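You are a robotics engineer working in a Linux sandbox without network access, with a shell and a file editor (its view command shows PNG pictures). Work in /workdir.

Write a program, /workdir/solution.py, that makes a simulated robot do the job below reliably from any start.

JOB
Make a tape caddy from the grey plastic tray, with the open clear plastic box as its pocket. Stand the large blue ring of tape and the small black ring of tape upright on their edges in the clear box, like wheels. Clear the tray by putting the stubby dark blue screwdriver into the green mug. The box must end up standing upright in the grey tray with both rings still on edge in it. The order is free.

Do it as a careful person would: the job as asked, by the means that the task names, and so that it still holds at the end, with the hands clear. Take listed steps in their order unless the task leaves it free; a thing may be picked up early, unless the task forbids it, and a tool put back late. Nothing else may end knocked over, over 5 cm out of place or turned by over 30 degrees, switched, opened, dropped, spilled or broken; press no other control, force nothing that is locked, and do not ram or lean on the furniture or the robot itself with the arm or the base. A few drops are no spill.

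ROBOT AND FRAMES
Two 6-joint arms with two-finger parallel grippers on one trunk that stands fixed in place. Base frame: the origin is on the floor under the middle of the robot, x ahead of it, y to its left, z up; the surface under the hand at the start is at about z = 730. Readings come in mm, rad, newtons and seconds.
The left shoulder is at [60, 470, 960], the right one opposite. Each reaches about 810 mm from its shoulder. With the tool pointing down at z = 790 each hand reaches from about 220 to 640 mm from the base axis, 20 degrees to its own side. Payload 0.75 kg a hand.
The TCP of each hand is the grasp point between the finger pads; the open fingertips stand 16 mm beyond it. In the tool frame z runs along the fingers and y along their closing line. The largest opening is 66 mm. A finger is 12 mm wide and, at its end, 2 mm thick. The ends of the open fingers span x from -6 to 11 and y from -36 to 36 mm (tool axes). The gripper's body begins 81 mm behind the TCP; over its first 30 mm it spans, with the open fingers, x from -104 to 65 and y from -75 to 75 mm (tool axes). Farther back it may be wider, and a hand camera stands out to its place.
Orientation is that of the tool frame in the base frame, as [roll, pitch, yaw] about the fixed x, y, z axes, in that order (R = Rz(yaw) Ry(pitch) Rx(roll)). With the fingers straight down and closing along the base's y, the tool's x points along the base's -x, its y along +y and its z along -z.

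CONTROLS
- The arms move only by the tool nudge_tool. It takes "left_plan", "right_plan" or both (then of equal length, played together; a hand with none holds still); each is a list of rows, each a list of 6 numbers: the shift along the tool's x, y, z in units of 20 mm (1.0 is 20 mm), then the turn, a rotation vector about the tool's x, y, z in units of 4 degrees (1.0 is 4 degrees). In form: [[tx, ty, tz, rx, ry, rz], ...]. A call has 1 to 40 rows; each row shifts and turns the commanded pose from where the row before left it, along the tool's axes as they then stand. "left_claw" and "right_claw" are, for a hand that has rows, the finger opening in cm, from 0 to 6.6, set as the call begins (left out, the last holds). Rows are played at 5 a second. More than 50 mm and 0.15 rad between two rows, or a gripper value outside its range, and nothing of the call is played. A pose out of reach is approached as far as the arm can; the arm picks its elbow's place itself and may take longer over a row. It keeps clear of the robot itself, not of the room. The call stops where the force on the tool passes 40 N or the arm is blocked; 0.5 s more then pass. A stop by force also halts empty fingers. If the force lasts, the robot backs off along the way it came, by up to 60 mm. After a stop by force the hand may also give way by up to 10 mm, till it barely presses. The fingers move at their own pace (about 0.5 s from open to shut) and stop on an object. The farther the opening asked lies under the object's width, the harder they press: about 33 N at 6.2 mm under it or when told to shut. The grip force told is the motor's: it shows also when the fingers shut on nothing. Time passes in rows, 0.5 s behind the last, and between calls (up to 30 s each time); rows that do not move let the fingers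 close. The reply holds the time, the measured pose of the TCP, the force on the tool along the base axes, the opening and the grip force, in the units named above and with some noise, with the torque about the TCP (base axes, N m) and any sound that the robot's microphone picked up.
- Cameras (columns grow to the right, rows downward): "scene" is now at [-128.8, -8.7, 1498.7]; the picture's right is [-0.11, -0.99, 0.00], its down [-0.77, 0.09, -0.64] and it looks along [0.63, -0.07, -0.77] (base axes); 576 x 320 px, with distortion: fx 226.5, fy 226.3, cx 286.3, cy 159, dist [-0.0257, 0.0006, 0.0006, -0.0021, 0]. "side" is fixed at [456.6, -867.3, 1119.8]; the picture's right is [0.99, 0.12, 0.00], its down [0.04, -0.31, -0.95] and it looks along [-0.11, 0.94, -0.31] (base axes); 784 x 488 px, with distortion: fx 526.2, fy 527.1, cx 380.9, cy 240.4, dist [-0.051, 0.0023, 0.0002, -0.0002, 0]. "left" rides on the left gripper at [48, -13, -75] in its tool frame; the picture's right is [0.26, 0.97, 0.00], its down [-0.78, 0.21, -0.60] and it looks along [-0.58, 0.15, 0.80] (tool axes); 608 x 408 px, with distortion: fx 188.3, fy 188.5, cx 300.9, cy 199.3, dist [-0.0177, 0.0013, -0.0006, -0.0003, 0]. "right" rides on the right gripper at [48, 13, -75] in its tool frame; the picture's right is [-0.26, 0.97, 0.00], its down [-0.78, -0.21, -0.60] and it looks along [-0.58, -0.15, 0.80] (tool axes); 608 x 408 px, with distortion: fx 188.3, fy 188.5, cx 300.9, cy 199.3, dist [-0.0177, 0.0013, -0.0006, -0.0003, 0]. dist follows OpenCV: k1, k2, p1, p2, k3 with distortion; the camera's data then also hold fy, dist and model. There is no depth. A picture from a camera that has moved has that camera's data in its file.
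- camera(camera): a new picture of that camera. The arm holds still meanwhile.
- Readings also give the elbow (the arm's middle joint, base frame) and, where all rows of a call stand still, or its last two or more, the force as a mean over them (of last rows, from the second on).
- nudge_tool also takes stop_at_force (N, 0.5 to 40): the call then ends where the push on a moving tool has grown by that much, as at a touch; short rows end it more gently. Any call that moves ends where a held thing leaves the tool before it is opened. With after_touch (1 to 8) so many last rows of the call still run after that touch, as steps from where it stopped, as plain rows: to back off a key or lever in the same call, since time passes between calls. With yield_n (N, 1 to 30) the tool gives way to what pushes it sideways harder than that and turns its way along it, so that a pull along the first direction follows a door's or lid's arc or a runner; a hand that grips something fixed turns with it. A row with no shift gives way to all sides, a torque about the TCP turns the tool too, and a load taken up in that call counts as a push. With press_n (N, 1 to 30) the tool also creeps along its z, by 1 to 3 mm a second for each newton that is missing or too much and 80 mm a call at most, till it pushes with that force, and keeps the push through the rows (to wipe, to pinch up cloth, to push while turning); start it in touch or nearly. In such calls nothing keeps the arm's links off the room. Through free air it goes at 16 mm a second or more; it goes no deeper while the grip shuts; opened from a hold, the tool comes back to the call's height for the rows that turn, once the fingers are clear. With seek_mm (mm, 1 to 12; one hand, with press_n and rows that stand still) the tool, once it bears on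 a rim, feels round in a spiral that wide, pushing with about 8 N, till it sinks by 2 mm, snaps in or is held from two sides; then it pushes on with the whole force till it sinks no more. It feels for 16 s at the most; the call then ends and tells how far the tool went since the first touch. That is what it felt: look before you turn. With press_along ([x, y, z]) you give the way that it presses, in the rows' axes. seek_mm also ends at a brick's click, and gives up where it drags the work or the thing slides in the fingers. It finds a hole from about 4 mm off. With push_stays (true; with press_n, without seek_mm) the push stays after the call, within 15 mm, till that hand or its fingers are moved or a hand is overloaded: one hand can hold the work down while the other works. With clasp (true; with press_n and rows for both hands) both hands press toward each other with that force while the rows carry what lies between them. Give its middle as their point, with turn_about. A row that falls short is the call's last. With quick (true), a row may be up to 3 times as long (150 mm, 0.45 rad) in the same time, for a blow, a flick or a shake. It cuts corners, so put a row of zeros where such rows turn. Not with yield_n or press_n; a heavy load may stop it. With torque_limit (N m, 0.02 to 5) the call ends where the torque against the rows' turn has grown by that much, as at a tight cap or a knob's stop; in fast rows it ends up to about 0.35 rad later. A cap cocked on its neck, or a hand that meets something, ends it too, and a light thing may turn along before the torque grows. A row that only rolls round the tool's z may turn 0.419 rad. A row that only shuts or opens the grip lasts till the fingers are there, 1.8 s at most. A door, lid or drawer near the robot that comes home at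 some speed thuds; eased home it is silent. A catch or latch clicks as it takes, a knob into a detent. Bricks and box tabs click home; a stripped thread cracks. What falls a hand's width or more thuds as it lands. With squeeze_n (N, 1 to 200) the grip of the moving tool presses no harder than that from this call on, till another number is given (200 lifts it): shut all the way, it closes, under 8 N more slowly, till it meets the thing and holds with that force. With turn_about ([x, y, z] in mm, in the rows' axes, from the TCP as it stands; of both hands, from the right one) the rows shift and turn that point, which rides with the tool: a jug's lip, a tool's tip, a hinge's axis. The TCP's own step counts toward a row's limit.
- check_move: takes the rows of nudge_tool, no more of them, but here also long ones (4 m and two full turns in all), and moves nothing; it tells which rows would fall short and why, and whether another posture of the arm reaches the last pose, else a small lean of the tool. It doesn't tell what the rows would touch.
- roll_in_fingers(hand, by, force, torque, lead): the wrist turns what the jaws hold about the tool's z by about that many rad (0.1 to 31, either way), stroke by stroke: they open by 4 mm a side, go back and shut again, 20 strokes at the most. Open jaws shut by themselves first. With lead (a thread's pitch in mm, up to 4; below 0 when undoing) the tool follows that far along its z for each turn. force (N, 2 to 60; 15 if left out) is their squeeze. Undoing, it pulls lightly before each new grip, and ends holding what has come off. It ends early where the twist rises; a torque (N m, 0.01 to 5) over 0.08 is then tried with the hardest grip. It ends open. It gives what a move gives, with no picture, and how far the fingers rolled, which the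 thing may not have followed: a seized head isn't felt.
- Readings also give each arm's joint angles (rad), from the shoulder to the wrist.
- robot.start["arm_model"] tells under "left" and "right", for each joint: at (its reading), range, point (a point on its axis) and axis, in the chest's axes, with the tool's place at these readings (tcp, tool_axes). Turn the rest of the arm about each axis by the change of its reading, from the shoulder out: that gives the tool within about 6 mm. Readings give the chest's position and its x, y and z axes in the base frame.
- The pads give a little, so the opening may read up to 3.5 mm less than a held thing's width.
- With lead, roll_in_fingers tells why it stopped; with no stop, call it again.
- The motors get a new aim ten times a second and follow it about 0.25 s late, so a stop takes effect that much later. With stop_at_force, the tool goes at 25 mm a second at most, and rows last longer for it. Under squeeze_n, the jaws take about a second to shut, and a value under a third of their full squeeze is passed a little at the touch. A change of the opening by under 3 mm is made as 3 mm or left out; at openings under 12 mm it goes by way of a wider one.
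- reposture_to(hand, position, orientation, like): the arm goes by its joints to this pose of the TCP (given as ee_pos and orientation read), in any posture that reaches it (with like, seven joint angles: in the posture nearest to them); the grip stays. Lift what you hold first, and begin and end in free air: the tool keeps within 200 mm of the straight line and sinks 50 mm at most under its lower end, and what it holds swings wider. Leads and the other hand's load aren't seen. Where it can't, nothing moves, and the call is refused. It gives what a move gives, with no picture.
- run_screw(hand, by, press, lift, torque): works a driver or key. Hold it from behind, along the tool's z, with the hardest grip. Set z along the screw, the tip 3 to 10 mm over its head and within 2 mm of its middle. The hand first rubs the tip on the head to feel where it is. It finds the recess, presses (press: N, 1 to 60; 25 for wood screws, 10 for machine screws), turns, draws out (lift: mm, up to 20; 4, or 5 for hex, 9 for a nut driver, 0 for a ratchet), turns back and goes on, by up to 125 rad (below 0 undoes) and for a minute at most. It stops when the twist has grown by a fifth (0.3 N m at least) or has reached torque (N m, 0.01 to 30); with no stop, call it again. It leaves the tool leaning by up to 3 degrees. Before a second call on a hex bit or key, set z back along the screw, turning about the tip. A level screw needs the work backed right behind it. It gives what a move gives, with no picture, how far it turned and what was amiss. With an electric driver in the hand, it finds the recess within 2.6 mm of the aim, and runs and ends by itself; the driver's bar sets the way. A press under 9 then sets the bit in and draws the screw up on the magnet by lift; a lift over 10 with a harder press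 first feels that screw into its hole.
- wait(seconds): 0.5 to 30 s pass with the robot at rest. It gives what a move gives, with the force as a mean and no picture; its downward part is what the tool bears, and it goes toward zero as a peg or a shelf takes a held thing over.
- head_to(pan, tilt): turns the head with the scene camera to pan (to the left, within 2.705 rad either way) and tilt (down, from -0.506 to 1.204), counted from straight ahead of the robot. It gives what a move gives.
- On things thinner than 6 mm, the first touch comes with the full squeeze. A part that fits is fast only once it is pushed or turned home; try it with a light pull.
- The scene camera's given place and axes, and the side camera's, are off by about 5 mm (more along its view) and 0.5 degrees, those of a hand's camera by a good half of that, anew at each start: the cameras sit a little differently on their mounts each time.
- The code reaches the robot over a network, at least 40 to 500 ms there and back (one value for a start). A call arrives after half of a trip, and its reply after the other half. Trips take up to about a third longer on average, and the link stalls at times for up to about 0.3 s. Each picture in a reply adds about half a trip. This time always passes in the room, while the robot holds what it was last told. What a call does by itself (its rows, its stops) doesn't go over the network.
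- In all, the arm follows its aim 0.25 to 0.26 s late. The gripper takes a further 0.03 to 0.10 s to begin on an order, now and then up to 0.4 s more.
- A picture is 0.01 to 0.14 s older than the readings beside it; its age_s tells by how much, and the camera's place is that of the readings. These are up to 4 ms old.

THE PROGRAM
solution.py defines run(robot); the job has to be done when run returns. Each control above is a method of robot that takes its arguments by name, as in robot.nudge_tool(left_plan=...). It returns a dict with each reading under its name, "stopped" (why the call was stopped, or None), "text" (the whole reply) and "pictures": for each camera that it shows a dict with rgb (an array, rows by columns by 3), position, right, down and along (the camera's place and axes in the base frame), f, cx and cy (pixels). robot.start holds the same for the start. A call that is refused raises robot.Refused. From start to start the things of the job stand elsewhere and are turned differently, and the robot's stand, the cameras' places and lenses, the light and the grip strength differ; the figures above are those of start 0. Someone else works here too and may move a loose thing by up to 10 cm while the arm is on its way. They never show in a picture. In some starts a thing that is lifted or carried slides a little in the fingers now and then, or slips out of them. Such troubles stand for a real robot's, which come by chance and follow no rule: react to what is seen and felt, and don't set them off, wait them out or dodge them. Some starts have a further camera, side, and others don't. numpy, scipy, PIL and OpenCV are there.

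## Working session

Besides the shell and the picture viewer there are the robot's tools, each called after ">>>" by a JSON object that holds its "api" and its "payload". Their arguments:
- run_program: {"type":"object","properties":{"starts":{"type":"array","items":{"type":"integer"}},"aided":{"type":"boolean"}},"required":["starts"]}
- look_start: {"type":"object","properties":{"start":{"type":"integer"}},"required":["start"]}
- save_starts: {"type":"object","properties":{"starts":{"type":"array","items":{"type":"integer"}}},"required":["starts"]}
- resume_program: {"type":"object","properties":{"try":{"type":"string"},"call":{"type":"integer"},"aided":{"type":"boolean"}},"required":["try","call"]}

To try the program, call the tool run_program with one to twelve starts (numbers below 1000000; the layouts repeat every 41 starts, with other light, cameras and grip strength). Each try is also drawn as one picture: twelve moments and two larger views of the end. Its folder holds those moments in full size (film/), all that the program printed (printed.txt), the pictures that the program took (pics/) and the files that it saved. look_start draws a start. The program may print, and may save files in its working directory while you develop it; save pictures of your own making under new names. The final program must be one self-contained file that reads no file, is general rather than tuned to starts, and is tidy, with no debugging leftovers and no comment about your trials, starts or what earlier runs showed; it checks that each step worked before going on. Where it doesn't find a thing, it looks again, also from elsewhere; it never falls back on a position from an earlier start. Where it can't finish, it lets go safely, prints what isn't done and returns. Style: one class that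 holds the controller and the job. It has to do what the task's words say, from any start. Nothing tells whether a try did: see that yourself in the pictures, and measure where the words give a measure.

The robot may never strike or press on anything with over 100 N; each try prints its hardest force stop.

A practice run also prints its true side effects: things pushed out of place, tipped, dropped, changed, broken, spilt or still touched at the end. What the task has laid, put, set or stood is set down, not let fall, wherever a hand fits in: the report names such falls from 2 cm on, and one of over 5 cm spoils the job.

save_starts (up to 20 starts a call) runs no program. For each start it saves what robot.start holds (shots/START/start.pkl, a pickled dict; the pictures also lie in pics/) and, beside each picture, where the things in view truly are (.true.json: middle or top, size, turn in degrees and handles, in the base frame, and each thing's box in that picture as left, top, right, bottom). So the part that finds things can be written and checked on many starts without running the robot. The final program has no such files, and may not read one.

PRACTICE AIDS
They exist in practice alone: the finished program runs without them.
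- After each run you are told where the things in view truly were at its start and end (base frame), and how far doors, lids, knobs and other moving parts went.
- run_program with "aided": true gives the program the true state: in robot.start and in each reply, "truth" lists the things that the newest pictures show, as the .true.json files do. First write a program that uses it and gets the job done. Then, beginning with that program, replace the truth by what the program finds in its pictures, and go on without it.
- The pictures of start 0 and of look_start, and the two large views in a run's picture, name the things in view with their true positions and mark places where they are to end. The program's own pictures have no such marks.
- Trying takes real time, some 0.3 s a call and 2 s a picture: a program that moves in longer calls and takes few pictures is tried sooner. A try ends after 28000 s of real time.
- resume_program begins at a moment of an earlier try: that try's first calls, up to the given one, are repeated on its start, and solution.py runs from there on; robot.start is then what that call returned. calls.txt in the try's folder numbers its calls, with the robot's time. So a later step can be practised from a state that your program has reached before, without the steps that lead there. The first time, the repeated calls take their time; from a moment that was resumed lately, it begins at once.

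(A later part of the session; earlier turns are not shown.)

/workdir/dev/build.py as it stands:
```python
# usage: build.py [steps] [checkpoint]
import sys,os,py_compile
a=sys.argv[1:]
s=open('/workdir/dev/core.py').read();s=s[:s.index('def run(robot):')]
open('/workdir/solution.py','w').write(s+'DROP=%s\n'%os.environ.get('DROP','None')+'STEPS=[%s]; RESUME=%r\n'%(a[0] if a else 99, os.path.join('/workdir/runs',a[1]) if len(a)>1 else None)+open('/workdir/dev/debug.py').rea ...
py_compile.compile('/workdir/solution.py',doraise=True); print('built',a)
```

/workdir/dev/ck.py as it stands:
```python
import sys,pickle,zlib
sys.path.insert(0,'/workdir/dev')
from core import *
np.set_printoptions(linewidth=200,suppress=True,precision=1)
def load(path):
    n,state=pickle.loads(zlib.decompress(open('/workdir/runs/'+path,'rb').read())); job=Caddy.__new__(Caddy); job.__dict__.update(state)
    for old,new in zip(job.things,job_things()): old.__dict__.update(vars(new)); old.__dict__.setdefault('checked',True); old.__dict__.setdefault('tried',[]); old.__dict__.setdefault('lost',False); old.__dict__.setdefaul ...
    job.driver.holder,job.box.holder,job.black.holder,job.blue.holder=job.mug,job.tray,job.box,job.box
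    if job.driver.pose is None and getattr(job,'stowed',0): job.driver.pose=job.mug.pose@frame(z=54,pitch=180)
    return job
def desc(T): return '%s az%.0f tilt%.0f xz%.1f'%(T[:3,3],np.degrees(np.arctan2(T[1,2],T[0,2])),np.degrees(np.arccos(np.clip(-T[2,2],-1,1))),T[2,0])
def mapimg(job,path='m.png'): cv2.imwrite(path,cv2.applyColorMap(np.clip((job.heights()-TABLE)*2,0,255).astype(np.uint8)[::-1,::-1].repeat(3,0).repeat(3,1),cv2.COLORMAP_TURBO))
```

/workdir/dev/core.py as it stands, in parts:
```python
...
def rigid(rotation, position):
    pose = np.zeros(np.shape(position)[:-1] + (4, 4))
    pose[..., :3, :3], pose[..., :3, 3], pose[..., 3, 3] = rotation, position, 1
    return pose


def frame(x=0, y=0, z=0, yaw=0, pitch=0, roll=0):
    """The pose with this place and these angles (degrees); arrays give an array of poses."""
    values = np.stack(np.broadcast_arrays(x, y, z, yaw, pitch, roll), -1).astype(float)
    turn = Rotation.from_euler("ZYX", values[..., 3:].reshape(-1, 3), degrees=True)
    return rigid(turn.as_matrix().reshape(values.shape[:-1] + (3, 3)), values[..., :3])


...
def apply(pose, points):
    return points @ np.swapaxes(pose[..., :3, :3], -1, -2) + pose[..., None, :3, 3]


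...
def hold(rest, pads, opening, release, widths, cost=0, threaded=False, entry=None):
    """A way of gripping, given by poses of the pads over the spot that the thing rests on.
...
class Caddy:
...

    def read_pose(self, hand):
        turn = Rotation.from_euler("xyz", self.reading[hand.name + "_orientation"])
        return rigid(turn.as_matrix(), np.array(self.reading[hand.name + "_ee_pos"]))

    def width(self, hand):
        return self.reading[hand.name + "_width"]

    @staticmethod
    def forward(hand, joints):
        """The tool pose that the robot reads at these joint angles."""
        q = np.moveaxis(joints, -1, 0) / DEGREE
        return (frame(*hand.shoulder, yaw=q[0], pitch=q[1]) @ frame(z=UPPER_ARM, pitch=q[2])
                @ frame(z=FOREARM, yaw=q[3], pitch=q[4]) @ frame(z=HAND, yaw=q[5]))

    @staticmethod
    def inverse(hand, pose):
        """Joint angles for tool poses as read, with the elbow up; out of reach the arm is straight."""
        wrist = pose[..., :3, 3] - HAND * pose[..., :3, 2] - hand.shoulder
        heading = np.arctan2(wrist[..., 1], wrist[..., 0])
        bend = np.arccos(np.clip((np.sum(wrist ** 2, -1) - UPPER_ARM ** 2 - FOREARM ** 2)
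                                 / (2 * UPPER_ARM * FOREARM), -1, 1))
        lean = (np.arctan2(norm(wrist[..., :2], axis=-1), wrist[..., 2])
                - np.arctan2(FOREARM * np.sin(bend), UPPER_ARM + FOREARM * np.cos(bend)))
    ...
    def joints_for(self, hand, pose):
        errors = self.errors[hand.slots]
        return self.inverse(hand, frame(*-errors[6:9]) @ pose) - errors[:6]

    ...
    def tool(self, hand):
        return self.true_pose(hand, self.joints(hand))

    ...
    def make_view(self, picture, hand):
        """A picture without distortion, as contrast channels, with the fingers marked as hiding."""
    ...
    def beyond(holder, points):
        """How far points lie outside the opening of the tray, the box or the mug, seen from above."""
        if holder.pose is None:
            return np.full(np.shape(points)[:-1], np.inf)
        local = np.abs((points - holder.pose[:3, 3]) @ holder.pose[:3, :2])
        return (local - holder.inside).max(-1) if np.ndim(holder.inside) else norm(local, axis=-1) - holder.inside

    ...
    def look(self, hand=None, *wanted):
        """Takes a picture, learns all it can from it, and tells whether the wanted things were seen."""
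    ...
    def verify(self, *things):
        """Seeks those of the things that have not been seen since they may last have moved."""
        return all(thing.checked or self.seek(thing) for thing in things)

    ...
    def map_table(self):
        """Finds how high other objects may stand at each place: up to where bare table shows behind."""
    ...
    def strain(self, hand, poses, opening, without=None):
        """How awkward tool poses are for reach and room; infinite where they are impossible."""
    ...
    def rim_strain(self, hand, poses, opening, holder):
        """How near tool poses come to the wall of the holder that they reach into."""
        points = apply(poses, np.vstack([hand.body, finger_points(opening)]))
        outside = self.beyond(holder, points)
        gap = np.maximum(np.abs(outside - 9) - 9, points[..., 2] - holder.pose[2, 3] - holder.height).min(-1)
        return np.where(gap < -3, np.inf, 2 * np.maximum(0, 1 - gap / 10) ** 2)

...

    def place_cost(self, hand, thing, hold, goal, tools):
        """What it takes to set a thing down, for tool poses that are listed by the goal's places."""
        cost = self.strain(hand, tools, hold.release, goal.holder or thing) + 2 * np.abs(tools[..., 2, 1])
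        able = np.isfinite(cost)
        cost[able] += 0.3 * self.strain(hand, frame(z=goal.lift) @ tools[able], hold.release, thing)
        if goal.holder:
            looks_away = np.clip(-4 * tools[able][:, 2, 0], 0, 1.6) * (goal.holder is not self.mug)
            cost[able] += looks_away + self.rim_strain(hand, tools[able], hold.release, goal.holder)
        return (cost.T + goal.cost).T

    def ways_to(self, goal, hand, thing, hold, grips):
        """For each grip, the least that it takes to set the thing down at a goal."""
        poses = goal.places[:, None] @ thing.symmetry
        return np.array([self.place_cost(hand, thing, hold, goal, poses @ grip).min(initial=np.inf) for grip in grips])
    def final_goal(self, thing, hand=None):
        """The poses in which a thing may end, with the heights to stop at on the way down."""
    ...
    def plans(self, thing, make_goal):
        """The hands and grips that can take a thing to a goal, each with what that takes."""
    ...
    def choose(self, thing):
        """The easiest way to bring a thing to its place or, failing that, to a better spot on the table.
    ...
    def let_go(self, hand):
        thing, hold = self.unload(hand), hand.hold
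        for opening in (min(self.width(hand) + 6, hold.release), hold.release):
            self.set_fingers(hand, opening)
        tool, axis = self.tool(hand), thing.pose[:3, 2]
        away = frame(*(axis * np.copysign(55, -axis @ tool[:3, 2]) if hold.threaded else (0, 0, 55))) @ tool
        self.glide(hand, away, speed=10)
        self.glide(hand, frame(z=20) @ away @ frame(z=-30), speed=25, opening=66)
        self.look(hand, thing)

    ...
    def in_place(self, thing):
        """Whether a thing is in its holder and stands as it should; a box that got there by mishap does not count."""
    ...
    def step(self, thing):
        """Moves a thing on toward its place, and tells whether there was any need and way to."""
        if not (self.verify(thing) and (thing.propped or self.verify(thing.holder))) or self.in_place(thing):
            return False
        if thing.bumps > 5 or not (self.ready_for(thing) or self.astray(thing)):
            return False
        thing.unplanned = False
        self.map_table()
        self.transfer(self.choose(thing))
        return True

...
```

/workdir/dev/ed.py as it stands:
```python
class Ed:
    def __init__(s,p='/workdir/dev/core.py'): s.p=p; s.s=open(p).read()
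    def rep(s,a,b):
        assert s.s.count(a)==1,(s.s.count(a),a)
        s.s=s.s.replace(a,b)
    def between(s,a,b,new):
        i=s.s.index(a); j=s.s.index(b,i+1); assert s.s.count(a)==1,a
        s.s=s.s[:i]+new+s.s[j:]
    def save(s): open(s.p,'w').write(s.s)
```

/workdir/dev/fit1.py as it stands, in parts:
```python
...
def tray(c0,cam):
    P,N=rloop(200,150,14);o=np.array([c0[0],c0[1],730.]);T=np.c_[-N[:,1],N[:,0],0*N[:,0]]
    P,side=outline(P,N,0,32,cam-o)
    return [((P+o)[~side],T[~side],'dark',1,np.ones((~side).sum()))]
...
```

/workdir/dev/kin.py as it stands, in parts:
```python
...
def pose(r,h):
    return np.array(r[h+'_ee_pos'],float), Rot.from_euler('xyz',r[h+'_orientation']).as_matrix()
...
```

```bash
cd /workdir/dev; cat > rp.py <<'E'
import sys,glob,json,cv2,pickle,os
from ck import *
from types import SimpleNamespace as NS
d='/workdir/runs/049_start311/pics/'
def pic(n):
    p=json.load(open(d+n+'.json')); p['rgb']=cv2.imread(d+n+'.png')[...,::-1].copy(); return p
start=pickle.load(open('/workdir/shots/311/start.pkl','rb'))
job=Caddy(NS(start=start))
held={'050','053','078','098','102','105','107','129','133','157','161','182','186','207','211','213','215'}
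for f in sorted(glob.glob(d+'*.png'))[4:]:
    n=os.path.basename(f)[:-4]
    if n[:3] in held: continue
    h={'scene':None,'left':job.left,'right':job.right}[n[4:]]
    job.reading={'left_width':66,'right_width':66}
    job.take=lambda hand=None:job.make_view(pic(n),hand)
    if n[:3]=='144': job.box.pose=job.tray.pose@frame(z=4); job.box.mark=None
    if n[:3]=='196': job.black.pose=job.box.pose@frame(y=15,z=4,yaw=90)@job.black.rests[1][0]; job.black.mark=None
    if n[:3]=='226': job.blue.pose=job.box.pose@frame(y=-12,z=4,yaw=90)@job.blue.rests[1][0]; job.blue.mark=None
    job.look(h,*(job.things if h is None else [job.box] if int(n[:3])>226 else []))
    if int(n[:3])>=144:
        y=lambda t:np.degrees(np.arctan2(t.pose[1,0],t.pose[0,0])).round(1)
        foot=apply(job.box.pose,job.box.body[job.box.body[:,2]<10])
        print(n,'tray',job.tray.pose[:3,3],y(job.tray),'box',job.box.pose[:3,3],y(job.box),job.box.checked,job.beyond(job.tray,foot).max().round(1))
E
ls /workdir/shots/311 2>/dev/null
```

```text
(no output)
```

>>> {"api": "save_starts", "payload": {"starts": [311]}}

```text
shots/311: start.pkl, pics/000_scene.true.json, pics/000_right.true.json, pics/000_left.true.json, pics/000_side.true.json
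```

```bash
cd /workdir/dev; python3 rp.py
```

```text
144_right tray [ 613.  -151.4  729.8] -0.2 box [ 607.9 -149.   734.1] -1.8 True -19.5
146_right tray [ 613.  -151.5  729.8] -0.2 box [ 608.  -149.7  734.1] -1.6 True -19.8
149_right tray [ 612.9 -151.4  729.7] -0.2 box [ 608.  -149.6  734.1] -1.6 True -19.7
168_right tray [ 612.9 -151.4  729.7] -0.2 box [ 608.  -149.6  734.1] -1.6 True -19.7
172_right tray [ 612.9 -151.4  729.7] -0.2 box [ 608.5 -149.7  734.1] -1.3 True -20.3
174_right tray [ 613.  -151.4  729.8] -0.2 box [ 608.5 -149.7  734.1] -1.3 True -20.3
196_right tray [ 613.  -151.7  729.7] -0.2 box [ 607.6 -149.5  734.2] -1.8 True -19.2
199_right tray [ 613.1 -151.7  729.7] -0.2 box [ 607.6 -149.5  734.2] -1.8 True -19.2
202_right tray [ 613.  -151.7  729.6] -0.2 box [ 607.5 -149.5  734.2] -1.8 True -19.2
226_right tray [ 612.7 -151.8  729.5] -0.2 box [ 607.1 -149.5  734.2] -1.8 True -19.1
229_right tray [ 612.5 -151.9  729.5] -0.2 box [ 611.8 -193.   734. ] 14.8 True 17.8
231_right tray [ 612.5 -151.8  729.5] -0.2 box [ 611.6 -192.1  734. ] 15.8 True 17.7
234_right tray [ 612.4 -151.9  729.4] -0.2 box [ 611.3 -192.2  734.1] 15.3 True 17.3
236_right tray [ 612.5 -151.8  729.4] -0.2 box [ 611.3 -192.   734.1] 15.4 True 17.3
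238_right tray [ 615.9 -168.2  729.8] 4.1 box [ 611.4 -191.9  734.2] 15.3 True -3.3
```

```bash
cd /workdir/dev; python3 - <<'E'
from ed import Ed
e=Ed('core.py')
e.rep('''    def place_cost(self, hand, thing, hold, goal, tools):
''','''    @staticmethod
    def unthreaded(tools, axis, length):
        """Tool poses with the fingers drawn out of a ring's hole: so far along its axis, and rising a little."""
        way = -np.sign(tools[..., :3, 2] @ axis)[..., None] * axis + [0, 0, 0.2]
        return rigid(np.eye(3), length * way) @ tools

    def place_cost(self, hand, thing, hold, goal, tools):
''')
e.rep('''hold.release, goal.holder)
        return (cost.T + goal.cost).T
''','''hold.release, goal.holder)
        if goal.holder is self.box and hold.threaded:
            leaving = self.unthreaded(tools[able], self.box.pose[:3, 1], 38)
            cost[able] += self.rim_strain(hand, leaving, hold.release, self.box)
        return (cost.T + goal.cost).T
''')
e.rep('''        tool, axis = self.tool(hand), thing.pose[:3, 2]
        away = frame(*(axis * np.copysign(55, -axis @ tool[:3, 2]) if hold.threaded else (0, 0, 55))) @ tool
''','''        tool = self.tool(hand)
        away = self.unthreaded(tool, thing.pose[:3, 2], 55) if hold.threaded else frame(z=55) @ tool
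''')
e.rep('''        if not (self.verify(thing) and (thing.propped or self.verify(thing.holder))) or self.in_place(thing):
            return False
''','''        if not self.verify(thing):
            return False
        if thing is self.box and self.beyond(self.tray, thing.pose[:3, 3]) < 0:
            self.tray.checked &= self.in_place(thing)
        if not (thing.propped or self.verify(thing.holder)) or self.in_place(thing):
            return False
''')
e.save()
E
awk 'length>120' core.py; python3 - <<'E'
import sys,glob,os
sys.path.insert(0,'/workdir/dev')
from ck import *
import re
for d in ['046_start106','046_start217','048_start128','048_start161','048_start75','048_start125','047_start216','047_start209','047_start207']:
    t=open('/workdir/runs/%s/log.txt'%d).read()
    m=re.findall(r'(\d+) STEP blue ring\n(?:.*\n)*?\s*\d+ (PLAN blue.*)',t)[0]
    job=load('%s/ck%03d.pkl'%(d,int(m[0])))
    for h in job.hands: h.__dict__.setdefault('sightings',[]); h.__dict__.setdefault('alignment',1)
    for th in job.things: th.__dict__.setdefault('unplanned',False)
    job.map_table(); p=job.choose(job.blue)
    g=job.final_goal(job.blue); tools=g.places[:,None]@job.blue.symmetry@p.grip; c=job.place_cost(p.hand,job.blue,p.hold,g,tools); T=tools.reshape(-1,4,4)[np.argmin(c)]
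    print(d,m[1][15:48],'| now',p.hand.name,p.make_goal.__name__,'%.2f'%p.cost,desc(T),T[2,:3].round(2).tolist())
E
```

```text
046_start106 right final hold 1 cost 2.99 [321 | now right final_goal 3.16 [ 566.1 -167.1  814.7] az100 tilt61 xz0.8 [0.78, -0.41, -0.48]
046_start217 right final hold 1 cost 2.54 [368 | now right final_goal 2.54 [ 694.9 -274.1  830.3] az58 tilt69 xz0.6 [0.57, 0.74, -0.35]
048_start128 right final hold 1 cost 2.68 [327 | now right final_goal 2.68 [ 683.9 -224.   830.2] az61 tilt69 xz0.6 [0.57, 0.74, -0.35]
048_start161 right final hold 1 cost 2.90 [411 | now right final_goal 2.90 [ 693.9 -213.8  830.1] az58 tilt69 xz0.6 [0.57, 0.74, -0.35]
048_start75 right final hold 1 cost 3.65 [450 | now right final_goal 3.65 [ 728.6 -273.8  835.6] az55 tilt75 xz0.4 [0.42, 0.87, -0.26]
048_start125 right final hold 1 cost 2.13 [ 35 | now right final_goal 2.13 [ 658.9 -257.8  823. ] az67 tilt65 xz0.7 [0.69, 0.59, -0.43]
047_start216 right final hold 1 cost 2.59 [376 | now right final_goal 2.59 [ 694.7 -278.6  830.3] az58 tilt69 xz0.6 [0.57, 0.74, -0.35]
047_start209 right final hold 1 cost 2.69 [ 34 | now right final_goal 2.69 [ 689.9 -227.2  830.2] az59 tilt69 xz0.6 [0.57, 0.74, -0.35]
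047_start207 right final hold 1 cost 2.04 [ 35 | now right final_goal 2.04 [ 654.9 -266.5  823.1] az63 tilt65 xz0.7 [0.69, 0.59, -0.43]
```

```bash
cd /workdir/dev; cp core.py bak/core_050.py; python3 build.py
```

```text
built []
```

>>> {"api": "run_program", "payload": {"starts": [311,106,147,300], "aided": true}}

```text
start 311: the program ran to its end; ended at 497 s after 206 calls; force stops 0; side effects: none; picture: runs/051_start311/film.png
truly, at the start (base frame, mm): masking tape middle [275.0, 37.0, 742.0], turned -4.0 degrees; spares box top [317.0, -192.0, 734.0], turned 137.0 degrees; insulating tape middle [461.0, -285.0, 739.0], turned -64.0 degrees; stubby screwdriver middle [610.0, -150.0, 750.0], turned -180.0 degrees; mug middle [595.0, 277.0, 777.0], turned -26.0 degrees; spares box middle [317.0, -192.0, 760.0], turned 137.0 degrees; ball tray top [610.0, -150.0, 734.0], turned -90.0 degrees; ball tube cap middle [660.0, 70.0, 868.0], turned -180.0 degrees; sponge middle [545.0, 130.0, 746.0]; lid middle [350.0, -450.0, 748.0], turned -180.0 degrees; ball tube middle [660.0, 70.0, 797.0], turned -180.0 degrees; usb stick middle [586.0, -325.0, 734.0], turned -110.0 degrees; ball tray middle [610.0, -150.0, 746.0], turned -90.0 degrees
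truly, at the end (base frame, mm): masking tape middle [610.0, -158.0, 794.0], turned 178.0 degrees; spares box top [617.0, -144.0, 738.0], turned -2.0 degrees; insulating tape middle [604.0, -131.0, 769.0], turned -2.0 degrees; stubby screwdriver middle [583.0, 289.0, 783.0], turned 12.0 degrees; mug middle [595.0, 277.0, 777.0], turned -25.0 degrees; spares box middle [617.0, -144.0, 764.0], turned -2.0 degrees; ball tray top [611.0, -151.0, 734.0], turned -90.0 degrees; lid middle [350.0, -450.0, 748.0], turned -180.0 degrees
the screwdriver is not where it was

start 106: the program ran to its end; ended at 469 s after 188 calls; force stops 0; side effects: none; picture: runs/051_start106/film.png
truly, at the start (base frame, mm): masking tape middle [275.0, 37.0, 742.0], turned -4.0 degrees; spares box top [317.0, -192.0, 734.0], turned 137.0 degrees; insulating tape middle [461.0, -285.0, 739.0], turned -64.0 degrees; stubby screwdriver middle [610.0, -150.0, 750.0], turned 180.0 degrees; mug middle [595.0, 277.0, 777.0], turned -26.0 degrees; spares box middle [317.0, -192.0, 760.0], turned 137.0 degrees; ball tray top [610.0, -150.0, 734.0], turned -90.0 degrees; lid middle [350.0, -450.0, 748.0], turned 180.0 degrees; sponge middle [545.0, 130.0, 746.0]; ball tube cap middle [660.0, 70.0, 868.0], turned 180.0 degrees; usb stick middle [586.0, -325.0, 734.0], turned -110.0 degrees; ball tray middle [610.0, -150.0, 746.0], turned -90.0 degrees
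truly, at the end (base frame, mm): masking tape middle [603.0, -156.0, 794.0], turned -180.0 degrees; spares box top [611.0, -144.0, 738.0], turned -1.0 degrees; insulating tape middle [606.0, -128.0, 769.0], turned 0.0 degrees; stubby screwdriver middle [587.0, 286.0, 784.0], turned 19.0 degrees; mug middle [595.0, 277.0, 777.0], turned -25.0 degrees; spares box middle [611.0, -144.0, 764.0], turned -1.0 degrees; ball tray top [615.0, -149.0, 734.0], turned -90.0 degrees; lid middle [350.0, -450.0, 748.0], turned 180.0 degrees
the screwdriver has moved
the screwdriver has moved

start 147: the program ran to its end; ended at 452 s after 195 calls; force stops 0; side effects: none; picture: runs/051_start147/film.png
truly, at the start (base frame, mm): masking tape middle [275.0, 37.0, 742.0], turned -4.0 degrees; spares box top [317.0, -192.0, 734.0], turned 137.0 degrees; insulating tape middle [461.0, -285.0, 739.0], turned -64.0 degrees; stubby screwdriver middle [610.0, -150.0, 750.0], turned 180.0 degrees; mug middle [595.0, 277.0, 777.0], turned -26.0 degrees; spares box middle [317.0, -192.0, 760.0], turned 137.0 degrees; ball tray top [610.0, -150.0, 734.0], turned -90.0 degrees; sponge middle [545.0, 130.0, 746.0]; ball tube cap middle [660.0, 70.0, 868.0], turned 180.0 degrees; ball tube middle [660.0, 70.0, 797.0], turned 180.0 degrees; ball tray middle [610.0, -150.0, 746.0], turned -90.0 degrees; lid middle [350.0, -450.0, 748.0], turned 180.0 degrees
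truly, at the end (base frame, mm): masking tape middle [607.0, -162.0, 792.0], turned 179.0 degrees; spares box top [606.0, -147.0, 738.0], turned -1.0 degrees; insulating tape middle [604.0, -134.0, 769.0], turned 0.0 degrees; stubby screwdriver middle [590.0, 290.0, 785.0], turned 38.0 degrees; mug middle [595.0, 277.0, 777.0], turned -26.0 degrees; spares box middle [606.0, -147.0, 764.0], turned -1.0 degrees; ball tray top [613.0, -146.0, 734.0], turned -90.0 degrees; lid middle [350.0, -450.0, 748.0], turned 180.0 degrees
the screwdriver slipped out of the fingers

start 300: the program ran to its end; ended at 500 s after 186 calls; force stops 0; side effects: none; picture: runs/051_start300/film.png
truly, at the start (base frame, mm): masking tape middle [465.0, -38.0, 742.0], turned -87.0 degrees; spares box top [345.0, -190.0, 734.0], turned -180.0 degrees; insulating tape middle [539.0, -281.0, 739.0], turned -107.0 degrees; stubby screwdriver middle [660.0, -150.0, 750.0], turned 180.0 degrees; mug middle [518.0, 309.0, 777.0], turned 170.0 degrees; spares box middle [345.0, -190.0, 760.0], turned -180.0 degrees; ball tray top [660.0, -150.0, 734.0], turned -90.0 degrees; sponge middle [595.0, 130.0, 746.0]
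truly, at the end (base frame, mm): masking tape middle [650.0, -162.0, 792.0], turned 179.0 degrees; spares box top [647.0, -149.0, 738.0], turned -1.0 degrees; insulating tape middle [612.0, -135.0, 768.0], turned 0.0 degrees; stubby screwdriver middle [530.0, 317.0, 783.0], turned 110.0 degrees; mug middle [518.0, 309.0, 777.0], turned 170.0 degrees; spares box middle [647.0, -149.0, 764.0], turned -1.0 degrees; ball tray top [660.0, -152.0, 734.0], turned -90.0 degrees; lid middle [400.0, -450.0, 748.0], turned 180.0 degrees
truly, parts that move: top pedestal drawer slides from 0 (shut) to 455 (open) mm: 0 at the start, 0 to 0 on the way, 0 at the end
```

```bash
cd /workdir/runs; for s in 311 106 147; do echo == $s; awk '/STEP blue ring/{f=1} f' 051_start$s/log.txt | cut -c1-175 | sed -n 12,44p; done
```

```text
== 311
181   glide r [322.9  53.3 788.1] az108 tilt32 xz-0.5 err [ 0.5  0.3 -3.5] [ 0.   0.2 -0.3] n1 F [ 7.4 11.9 -9.7] w 17.9
182 look r []  HELD 1.00/0.3 n1 rot[-0.8 -0.1 -0.5] sh[ 0.1 -1.  -2.1] w17.9
182      est [279.4  37.1 775.8] z-axis 6.1 0.3 x-yaw 109.2 | true [278.0, 36.0, 774.0] -1.0 0 [762.0, 787.0]
184   travel r [ 567.2 -166.1  891.5] az103 tilt62 xz0.8 err [ 0.4 -1.  -2.6] q [15 66 45 60 80 97] rows 73 w 16.8
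185 look r ['box']  HELD 0.91/0.4 n1 rot[ 0.9 -6.4  0.7] sh[-0.4  0.5  2.1] w16.8
185      est [ 610.6 -147.5  734.2] z-axis -155.9 0.1 x-yaw -2.1 | true [606.0, -146.0, 764.0] -3.0 0 [734.0, 795.0]
185      est [ 610.  -158.   868.6] z-axis -89.2 84.1 x-yaw -166.7 | true [608.0, -160.0, 866.0] 176.0 84 [786.0, 946.0]
186   travel r [ 619.8 -270.4  888.9] az40 tilt30 xz0.5 err [-1.7 -2.2 -0.9] q [ 17  47  66  15  42 142] rows 19 w 16.8
187 look r ['box']  HELD 1.00/0.4 n1 rot[-0.1  0.3  0. ] sh[-0.2 -0.3  0.1] w16.8 tra 0.99/0.5 bla 0.98/1.0 [box?45 0.51/0.8] box 0.55/0.8
187      est [ 610.4 -147.3  734.2] z-axis -146.7 0.1 x-yaw -2.2 | true [606.0, -146.0, 764.0] -3.0 0 [734.0, 795.0]
187      est [ 654.5 -302.9  881.6] z-axis -140.1 55.5 x-yaw -140.8 | true [652.0, -304.0, 878.0] 118.0 54 [812.0, 944.0]
188   travel r [ 567.  -167.2  892.3] az99 tilt67 xz0.8 err [-0.9 -0.5 -3. ] q [14 64 51 67 77 90] rows 22 w 16.8
189 look r ['box']  HELD 0.91/0.4 n1 rot[-0.1 -0.4  0.1] sh[0.  0.3 0.2] w16.8
189      est [ 610.4 -147.3  734.2] z-axis -146.7 0.1 x-yaw -2.2 | true [606.0, -146.0, 764.0] -3.0 0 [734.0, 795.0]
189      est [ 609.1 -158.8  870.3] z-axis -91.9 89.4 x-yaw 179.4 | true [607.0, -160.0, 868.0] 178.0 89 [788.0, 947.0]
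190   glide r [ 566.7 -167.4  878.4] az99 tilt67 xz0.8 err [-0.4  0.4 -1.4] [0.1 0.  0.1] n1 F [1.5 0.6 3.3] w 16.8
191   glide r [ 566.7 -167.4  860.4] az99 tilt67 xz0.8 err [ 0.5 -0.7  0.9] [-0.2  0.1 -0.1] n1 F [-20.   -5.5   4. ] w 16.8
192   glide r [ 566.7 -167.4  840.4] az99 tilt67 xz0.8 err [ 1.  -0.8  1.2] [-0.4  0.  -0.3] n1 F [-17.7  -5.3   4.7] w 16.8
193   glide r [ 566.7 -167.4  820.4] az99 tilt67 xz0.8 err [-1.  -0.1 -1.8] [-0.1 -0.1  0.1] n1 F [-19.7  -4.9   6. ] w 16.8
194   glide r [ 566.7 -167.4  812.9] az99 tilt67 xz0.8 err [0.2 0.5 0.8] [-0.   0.1 -0.2] n1 F [-19.3  -5.3   7.7] w 16.8
195   fingers 22.8 22.6 [ 567.9 -166.6  814.1]
196   fingers 40 40.2 [ 569.  -165.4  817.2]
197   glide r [ 566.9 -220.3  828.2] az99 tilt68 xz0.8 err [ 0.1 -1.1  1.9] [-0.2 -0.2 -0.1] n1 F [12.5  3.6 -8.8] w 40.6
198   glide r [ 571.  -247.8  859.5] az99 tilt68 xz0.8 err [ 1.7 -0.3  0.4] [-0.2  0.2 -0.5] n1 F [ 4.3  1.6 -7.2] w 65.9
199 look r ['blu']  tra 0.86/0.6 [blu?45 0.80/0.8] blu* 0.78/0.8 mug~ 1.00/0.4 (box 0.13/0.5)
199      est [ 612.4 -155.3  794. ] z-axis -92.4 90.0 x-yaw 177.7 | true [610.0, -158.0, 794.0] 178.0 90 [715.0, 873.0]
200   glide r [ 572.4 -248.2  919.6] az98 tilt68 xz0.8 err [ 1.4 -0.4  4.4] [-0.2 -0.1 -0.7] n1 F [ 6.9  1.9 -6.4] w 65.9
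200 STEP blue ring
201   travel r [ 586.8 -279.7  868.6] az80 tilt45 xz0.7 err [-1.1  0.6  1.5] q [ 7 52 67 49 60 76] rows 7 w 65.9
202 look r ['box']  tra 0.93/0.7 blu 0.63/0.9 (box 0.12/0.5) [box?45 0.61/0.5] box 0.61/0.5
202      est [ 611.1 -147.   734.2] z-axis -139.2 0.1 x-yaw -2.2 | true [617.0, -144.0, 764.0] -2.0 0 [734.0, 795.0]
202 STEP black ring
204   travel r [514.  -97.6 933.5] az-20 tilt30 xz0.5 err [-1.7  1.9 -2.7] q [  50   54   44  -32   73 -108] rows 62 w 65.9
== 106
159   glide r [321.1  51.9 787.1] az108 tilt32 xz-0.5 err [-0.1  0.7 -2.8] [-0.   0.2 -0.5] n1 F [  9.8  15.  -10.6] w 17.5
160 look r []  HELD 0.93/0.3 n1 rot[-0.8  0.3 -0.8] sh[ 0.7 -0.6 -2.2] w17.5
160      est [277.6  35.5 776.2] z-axis 97.4 0.5 x-yaw 109.3 | true [277.0, 35.0, 775.0] 0.0 0 [762.0, 788.0]
162   travel r [ 565.7 -163.5  891.7] az105 tilt61 xz0.8 err [-0.1 -0.1 -4.2] q [15 67 42 59 81 99] rows 72 w 17.5
163 look r ['box']  HELD 0.73/0.3 n43 rot[0.1 0.3 0.1] sh[-0.1 -0.1  0.9] w17.5 [box?45 0.00/0.0]
163      est [ 609.  -145.4  734.3] z-axis -141.6 0.1 x-yaw -0.6 | true [607.0, -146.0, 764.0] -1.0 0 [734.0, 795.0]
163      est [ 608.4 -155.7  869.1] z-axis -91.1 90.2 x-yaw 178.4 | true [607.0, -157.0, 867.0] 179.0 89 [787.0, 946.0]
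164   travel r [ 618.1 -268.3  889. ] az40 tilt30 xz0.5 err [-2.7  0.2 -2.2] q [ 17  46  66  15  42 142] rows 21 w 17.5
165 look r ['box']  HELD 0.89/0.3 n1 rot[-0.1 -0.5 -0. ] sh[-0.1 -0.3  0.3] w17.5 tra 1.00/0.5 bla 0.99/1.0 [box?45 0.70/0.7] box 0.69/0.7
165      est [ 608.9 -145.3  734.4] z-axis -137.5 0.1 x-yaw -0.6 | true [607.0, -146.0, 764.0] -1.0 0 [734.0, 795.0]
165      est [ 651.5 -298.3  883.8] z-axis -140.0 61.8 x-yaw -138.8 | true [650.0, -299.0, 881.0] 121.0 61 [812.0, 949.0]
166   travel r [ 566.3 -164.1  892.3] az105 tilt61 xz0.8 err [-1.2 -0.5 -3.1] q [15 67 43 60 81 98] rows 19 w 17.2
167 look r ['box']  HELD 0.69/0.3 n43 rot[-0.   0.1  0.1] sh[-0.1  0.2  0.1] w17.2 [box?45 0.00/0.0]
167      est [ 608.9 -145.3  734.4] z-axis -137.5 0.1 x-yaw -0.6 | true [607.0, -146.0, 764.0] -1.0 0 [734.0, 795.0]
167      est [ 607.6 -156.7  870.5] z-axis -91.1 90.0 x-yaw 179.0 | true [606.0, -158.0, 869.0] 179.0 89 [789.0, 948.0]
170   glide r [ 566.2 -164.2  878.5] az105 tilt61 xz0.8 err [-2.4  0.4 -3.3] [ 0.3 -0.   0.1] n3 F [3.1 2.5 2.9] w 17.2
171   glide r [ 566.2 -164.2  860.5] az105 tilt61 xz0.8 err [-0.1 -0.9 -4.1] [ 0.2 -0.1  0.6] n1 F [-23.5  -6.    3.7] w 17.2
172   glide r [ 566.2 -164.2  840.5] az105 tilt61 xz0.8 err [0.8 0.9 2.8] [-0.5 -0.1 -0.2] n1 F [7.7 0.1 2. ] w 17.2
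173   glide r [ 566.2 -164.2  820.5] az105 tilt61 xz0.8 err [-1.4 -0.3 -3.4] [ 0.2 -0.1  0.2] n1 F [-22.   -7.1   4.7] w 17.2
174   glide r [ 566.2 -164.2  813. ] az105 tilt61 xz0.8 err [ 0.9  0.3 -0.2] [ 0.1 -0.   0.2] n1 F [-23.4  -6.5   5.9] w 17.2
175   fingers 23.2 23.4 [ 568.2 -163.6  812.9]
176   fingers 40 39.9 [ 569.1 -162.6  814.3]
177   glide r [ 568.6 -217.6  825.3] az104 tilt62 xz0.8 err [ 1.6 -0.4  3.8] [-0.5  0.1 -0.7] n1 F [23.4  5.5 -9.2] w 40.3
178   glide r [ 575.1 -243.2  859.4] az104 tilt62 xz0.8 err [-1.5 -0.8 -0.9] [ 0.7 -0.3  0.1] n1 F [-2.5  1.1 -7.4] w 66.0
179 look r ['blu']  tra 0.93/0.4 [blu?45 0.76/0.8] blu* 0.74/0.8
179      est [ 604.9 -153.7  793.9] z-axis -90.4 90.0 x-yaw 179.7 | true [603.0, -156.0, 794.0] -180.0 90 [716.0, 872.0]
180   glide r [ 573.5 -244.   918.4] az105 tilt62 xz0.8 err [ 0.1  0.2 -1.1] [ 0.2  0.1 -0.2] n1 F [ 2.   0.8 -7.3] w 66.0
180 STEP blue ring
181   travel r [ 559.8 -145.3  917.9] az0 tilt15 xz-0.3 err [-1.   1.8  1.4] q [ 37  57  37 -12  75  34] rows 29 w 66.0
182 look r ['box']  tra 0.98/0.8 blu 0.66/1.0 bla 1.00/1.0 [box?45 0.69/0.7] box 0.71/0.7
182      est [ 609.5 -144.9  734.4] z-axis -127.5 0.1 x-yaw -0.7 | true [611.0, -144.0, 764.0] -1.0 0 [734.0, 795.0]
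182 STEP screwdriver
183   travel r [ 280.  -499.9 1080. ] az0 tilt0 xz-0.0 err [3.3 2.2 4.3] q [ -6 -14  99  -3  94 -11] rows 24 w 66.0
== 147
172   glide r [325.9  54.4 789.1] az108 tilt32 xz-0.5 err [ 0.1 -1.7 -3.3] [-0.1  0.7 -0.9] n1 F [10.1 14.4 -9.3] w 17.0
173 look r []  HELD 1.00/0.4 n1 rot[-0.4  0.5 -1. ] sh[ 1.4 -0.5 -2.1] w17.0 mug~ 0.82/0.5
173      est [281.7  36.  775.5] z-axis 136.4 1.2 x-yaw 109.7 | true [278.0, 33.0, 774.0] 0.0 1 [760.0, 787.0]
175   travel r [ 565.5 -166.4  892.6] az103 tilt61 xz0.8 err [ 0.3  1.  -0.7] q [15 65 46 61 80 98] rows 73 w 16.3
176 look r ['box']  HELD 0.90/0.5 n1 rot[ 0.4 -2.5  0.2] sh[-0.3  0.   1.8] w16.3 [box?45 0.00/0.0]
176      est [ 608.9 -144.1  734.2] z-axis -79.2 0.1 x-yaw -1.6 | true [603.0, -148.0, 764.0] -2.0 0 [734.0, 795.0]
176      est [ 608.2 -154.8  871.1] z-axis -90.3 88.8 x-yaw -177.7 | true [602.0, -160.0, 869.0] 179.0 88 [790.0, 949.0]
177   travel r [ 618.  -267.   888.9] az40 tilt30 xz0.5 err [-1.3  0.4  1.7] q [ 17  45  68  16  41 141] rows 21 w 16.3
178 look r ['box']  HELD 0.92/0.5 n1 rot[-0.1  0.1 -0.2] sh[-0.3 -0.3  0. ] w16.3 tra 1.00/0.5 bla 1.00/1.0 [box?45 0.71/0.8] box 0.75/0.7
178      est [ 609.  -143.8  734.2] z-axis -74.0 0.1 x-yaw -1.7 | true [603.0, -148.0, 764.0] -2.0 0 [734.0, 795.0]
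178      est [ 655.  -295.9  884.3] z-axis -138.8 60.4 x-yaw -139.0 | true [648.0, -300.0, 881.0] 121.0 59 [813.0, 949.0]
179   travel r [ 566.2 -167.3  893.5] az102 tilt63 xz0.8 err [-1.   0.5  1.3] q [14 63 49 62 78 95] rows 19 w 16.3
180 look r ['box']  HELD 0.86/0.5 n1 rot[-0.2 -0.4 -0.1] sh[-0.   0.2  0.3] w16.3
180      est [ 609.  -143.8  734.2] z-axis -74.0 0.1 x-yaw -1.7 | true [603.0, -148.0, 764.0] -2.0 0 [734.0, 795.0]
180      est [ 608.4 -156.9  875.1] z-axis -91.5 89.7 x-yaw 179.2 | true [603.0, -162.0, 873.0] 179.0 90 [794.0, 953.0]
181   glide r [ 566.  -167.5  879.7] az102 tilt63 xz0.8 err [-0.3  0.4 -2.6] [ 0.5 -0.3  0.2] n1 F [-11.9  -2.5   1.8] w 16.3
182   glide r [ 566.  -167.5  861.7] az102 tilt63 xz0.8 err [2.1 0.2 2.4] [ 0.1  0.  -0.1] n1 F [-16.7  -5.2   3.4] w 16.3
184   glide r [ 566.  -167.5  841.7] az102 tilt63 xz0.8 err [ 0.9  1.  -0.3] [-0.2  0.2  0.1] n2 F [20.6  5.  -7.5] w 16.3
185   glide r [ 566.  -167.5  821.7] az102 tilt63 xz0.8 err [0.2 0.3 2.4] [-0.3  0.1 -0.1] n1 F [-18.5  -5.1   5.4] w 16.3
186   glide r [ 566.  -167.5  814.2] az102 tilt63 xz0.8 err [ 0.2  0.7 -0.4] [-0.   0.1 -0.1] n1 F [-20.5  -4.3   4.9] w 16.3
187   fingers 22.3 22.4 [ 566.4 -166.8  814. ]
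188   fingers 40 40.1 [ 566.3 -166.1  815.6]
189   glide r [ 564.6 -221.1  826.6] az101 tilt64 xz0.8 err [-0.3  1.4 -1.7] [-0.1  0.5 -0.2] n1 F [20.5  3.5 -9.6] w 40.5
190   glide r [ 570.  -247.4  859.8] az101 tilt64 xz0.8 err [-0.7 -0.  -2.7] [ 0.5  0.3 -0. ] n1 F [ 2.5  0.8 -8.2] w 66.0
191 look r ['blu']  tra 0.88/0.6 [blu?45 0.75/0.9] blu* 0.75/0.9 box 0.75/0.4
191      est [ 612.7 -156.5  793.7] z-axis -92.0 90.0 x-yaw 178.0 | true [607.0, -162.0, 792.0] 179.0 90 [713.0, 871.0]
192   glide r [ 569.3 -247.6  917.1] az102 tilt64 xz0.8 err [ 0.9 -0.6 -0.5] [-0.1  0.   0. ] n1 F [-1.9  0.9 -7.3] w 66.0
192 STEP black ring
193   travel r [ 524.6 -129.9  952.4] az0 tilt15 xz-0.3 err [ 0.3 -1.6  6.3] q [ 41  48  46 -13  74  38] rows 29 w 66.0
194 look r ['bla']  tra 0.96/0.9 blu 0.74/0.8 (bla 0.54/1.0) [bla?45 0.96/1.0] bla* 0.96/1.0 box 0.58/0.7
194      est [ 611.3 -129.8  769. ] z-axis -89.8 90.0 x-yaw 177.1 | true [604.0, -134.0, 769.0] 0.0 90 [732.0, 806.0]
195   travel r [ 280.  -499.9 1080. ] az0 tilt0 xz-0.0 err [ 2.  -2.3 -8.6] q [ -9 -15 103  -2  93 -13] rows 23 w 66.0
195 right [-0.8 -0.2  0.1  2.9 -0.   3.5] [6.6 0.8 2.4] [ 1.5 -1.1 -4.1] bias [[0.17, 0.29, 0.24, -0.94, 0.08, 0.37], [0.34, 0.43, 0.7, -0.5, 0.48, 0.64]]
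```

```bash
cd /workdir/dev; cat > pc.py <<'E'
import sys,glob,os,re
from ck import *
np.set_printoptions(precision=2)
for d in sys.argv[1:]:
    t=open('/workdir/runs/%s/log.txt'%d).read()
    m=re.findall(r'(\d+) STEP blue ring\n(?:.*\n)*?\s*\d+ (PLAN blue.*)',t)[0]
    job=load('%s/ck%03d.pkl'%(d,int(m[0])))
    job.map_table(); P=sorted(job.plans(job.blue,job.final_goal),key=lambda p:p.cost)
    print(d,[(p.hand.name,round(p.cost,2)) for p in P])
    for p in P[:2]:
        g=job.final_goal(job.blue); tools=(g.places[:,None]@job.blue.symmetry@p.grip); c=job.place_cost(p.hand,job.blue,p.hold,g,tools).ravel(); tools=tools.reshape(-1,4,4)
        print(' pick',desc(p.tool))
        for k in np.argsort(c)[:5]:
            T=tools[k:k+1]
            print('   %.2f'%c[k],desc(T[0]),T[0,2,:3],'strain',job.strain(p.hand,T,40,job.box),'rim',job.rim_strain(p.hand,T,40,job.box),job.rim_strain(p.hand,job.unthreaded(T,job.box.pose[:3,1],38),40,job.box),np.degrees(job.joints_for(p.hand,T[0])).round())
E
python3 pc.py 051_start311 051_start300 048_start128
```

```text
051_start311 [('right', np.float64(3.29)), ('right', np.float64(4.15)), ('right', np.float64(4.34)), ('right', np.float64(4.47)), ('right', np.float64(4.86)), ('right', np.float64(5.81)), ('right', np.float64(6.34)), ('right', np.float64(7.26))]
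 pick [322.64  51.58 752.87] az108 tilt32 xz-0.5
   3.05 [ 567.34 -167.61  814.66] az102 tilt61 xz0.8 [ 0.78 -0.41 -0.48] strain [1.01] rim [1.03] [0.17] [15. 73. 45. 62. 76. 90.]
   5.13 [ 563.97 -167.48  805.38] az95 tilt59 xz0.8 [ 0.83 -0.21 -0.52] strain [1.57] rim [1.69] [1.44] [16. 69. 55. 64. 66. 74.]
   inf [ 562.6  -167.42  795.6 ] az88 tilt58 xz0.8 [ 0.85  0.   -0.53] strain [inf] rim [inf] [inf] [16. 66. 63. 70. 58. 57.]
   inf [ 657.7  -150.18  795.76] az-92 tilt58 xz0.8 [ 0.85 -0.   -0.53] strain [inf] rim [inf] [1.82] [ 40.  95.  -0. -51. 121. -64.]
   inf [ 657.04 -150.14  785.91] az-99 tilt59 xz0.8 [ 0.83  0.21 -0.52] strain [inf] rim [inf] [inf] [ 39.  96.  -0. -48. 126. -73.]
 pick [324.21  46.74 749.69] az108 tilt32 xz0.5
   3.61 [ 569.51 -164.51  819.31] az102 tilt61 xz-0.8 [-0.78  0.41 -0.48] strain [0.6] rim [0.39] [0.17] [ 15.  73.  44.  61.  76. -89.]
   4.52 [ 565.13 -164.34  810.36] az95 tilt59 xz-0.8 [-0.83  0.21 -0.52] strain [0.26] rim [0.79] [1.44] [  16.   68.   55.   64.   66. -105.]
   inf [ 563.26 -149.86  787.13] az-92 tilt122 xz0.8 [ 0.85 -0.    0.53] strain [inf] rim [inf] [inf] [  45.  112.   -0. -117.  140.  -97.]
   inf [ 657.07 -167.73  787.27] az88 tilt122 xz0.8 [0.85 0.   0.53] strain [inf] rim [inf] [inf] [ 14. 115.  -0. 122.  92.  58.]
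   inf [ 564.55 -149.92  806.92] az-78 tilt119 xz0.8 [0.78 0.41 0.48] strain [inf] rim [inf] [inf] [  48.  111.   -0. -114.  129. -118.]
051_start300 [('right', np.float64(2.93)), ('right', np.float64(3.87)), ('right', np.float64(4.28)), ('right', np.float64(4.77))]
 pick [422.36 -57.34 752.87] az108 tilt32 xz-0.5
   2.76 [ 680.56 -177.36  830.36] az64 tilt69 xz0.6 [ 0.57  0.74 -0.35] strain [0.71] rim [0.51] [0.] [13. 74. 45. 89. 48. 18.]
   2.80 [ 672.36 -177.23  835.86] az61 tilt75 xz0.4 [ 0.42  0.87 -0.26] strain [0.54] rim [0.48] [0.] [ 14.  71.  54. 103.  47.  -6.]
   3.08 [ 663.2  -177.09  839.53] az58 tilt81 xz0.3 [ 0.26  0.95 -0.16] strain [0.6] rim [0.52] [0.] [ 14.  70.  60. 116.  51. -28.]
   inf [ 603.44 -155.35  795.73] az-91 tilt58 xz0.8 [ 0.85 -0.   -0.53] strain [inf] rim [inf] [1.81] [ 42.  95.  -0. -47. 123. -58.]
   inf [ 608.17 -155.44  814.79] az-105 tilt61 xz0.8 [ 0.77  0.41 -0.49] strain [inf] rim [0.52] [0.06] [ 39.  94.  -0. -43. 134. -78.]
 pick [419.87 -46.88 753.01] az96 tilt26 xz-0.4
   3.73 [ 673.13 -177.37  835.42] az66 tilt77 xz0.4 [ 0.45  0.87 -0.22] strain [0.87] rim [1.06] [0.] [ 12.  75.  47. 100.  54.  -2.]
   3.80 [ 664.04 -177.23  839.26] az64 tilt82 xz0.3 [ 0.28  0.95 -0.13] strain [0.98] rim [0.86] [0.] [ 13.  74.  53. 109.  56. -22.]
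   inf [ 603.44 -155.22  794.84] az-91 tilt64 xz0.9 [ 0.9  -0.   -0.44] strain [inf] rim [inf] [1.81] [ 42.  96.  -0. -52. 125. -60.]
   inf [ 697.49 -177.73  794.99] az89 tilt64 xz0.9 [ 0.9   0.   -0.44] strain [inf] rim [inf] [inf] [10. 97. -0. 66. 78. 90.]
   inf [ 607.82 -155.31  813.98] az-102 tilt66 xz0.8 [ 0.82  0.41 -0.4 ] strain [inf] rim [2.09] [0.14] [ 40.  95.  -0. -50. 134. -82.]
048_start128 [('right', np.float64(2.68)), ('right', np.float64(3.73)), ('right', np.float64(3.73)), ('right', np.float64(4.6)), ('right', np.float64(5.21)), ('right', np.float64(6.3)), ('right', np.float64(6.43)), ('right', np.float64(7.1))]
 pick [327.75 -23.01 752.87] az132 tilt32 xz-0.5
   2.45 [ 683.89 -224.    830.2 ] az61 tilt69 xz0.6 [ 0.57  0.74 -0.35] strain [0.43] rim [0.5] [0.] [10. 70. 54. 88. 44. 12.]
   2.51 [ 690.74 -224.5   823.12] az66 tilt65 xz0.7 [ 0.69  0.59 -0.43] strain [0.7] rim [0.58] [0.] [10. 74. 43. 74. 48. 35.]
   2.72 [ 675.71 -223.41  835.71] az57 tilt75 xz0.4 [ 0.42  0.87 -0.26] strain [0.47] rim [0.48] [0.] [ 11.  68.  61. 102.  45. -12.]
   2.95 [ 666.57 -222.75  839.38] az55 tilt81 xz0.3 [ 0.26  0.95 -0.16] strain [0.48] rim [0.52] [0.] [ 12.  68.  66. 114.  49. -33.]
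   inf [ 608.12 -197.68  795.6 ] az-94 tilt58 xz0.8 [ 0.85 -0.   -0.53] strain [inf] rim [inf] [1.81] [ 40.  95.   0. -51. 119. -59.]
 pick [327.15 -22.36 753.01] az132 tilt26 xz-0.4
   3.52 [ 676.46 -223.6   835.26] az63 tilt77 xz0.4 [ 0.45  0.87 -0.22] strain [0.69] rim [1.06] [0.] [10. 72. 55. 97. 51. -8.]
   3.58 [ 667.4  -222.94  839.11] az61 tilt82 xz0.3 [ 0.28  0.95 -0.13] strain [0.78] rim [0.85] [0.] [ 10.  71.  61. 107.  54. -27.]
   3.74 [ 684.53 -224.18  829.61] az66 tilt73 xz0.6 [ 0.6   0.74 -0.29] strain [0.86] rim [1.34] [0.] [ 9. 74. 48. 87. 51. 13.]
   inf [ 608.13 -197.54  794.72] az-94 tilt64 xz0.9 [ 0.9  -0.   -0.44] strain [inf] rim [inf] [1.81] [ 40.  97.   0. -56. 121. -61.]
   inf [ 612.5  -197.87  813.85] az-105 tilt66 xz0.8 [ 0.82  0.41 -0.4 ] strain [inf] rim [2.09] [0.14] [ 38.  95.   0. -54. 130. -82.]
```

```bash
cd /workdir; cp dev/core.py solution.py; python3 -m py_compile solution.py && tail -3 solution.py; grep -c "Debug\|pickle" solution.py
```

```text
def run(robot):
    Caddy(robot).run()
0
```

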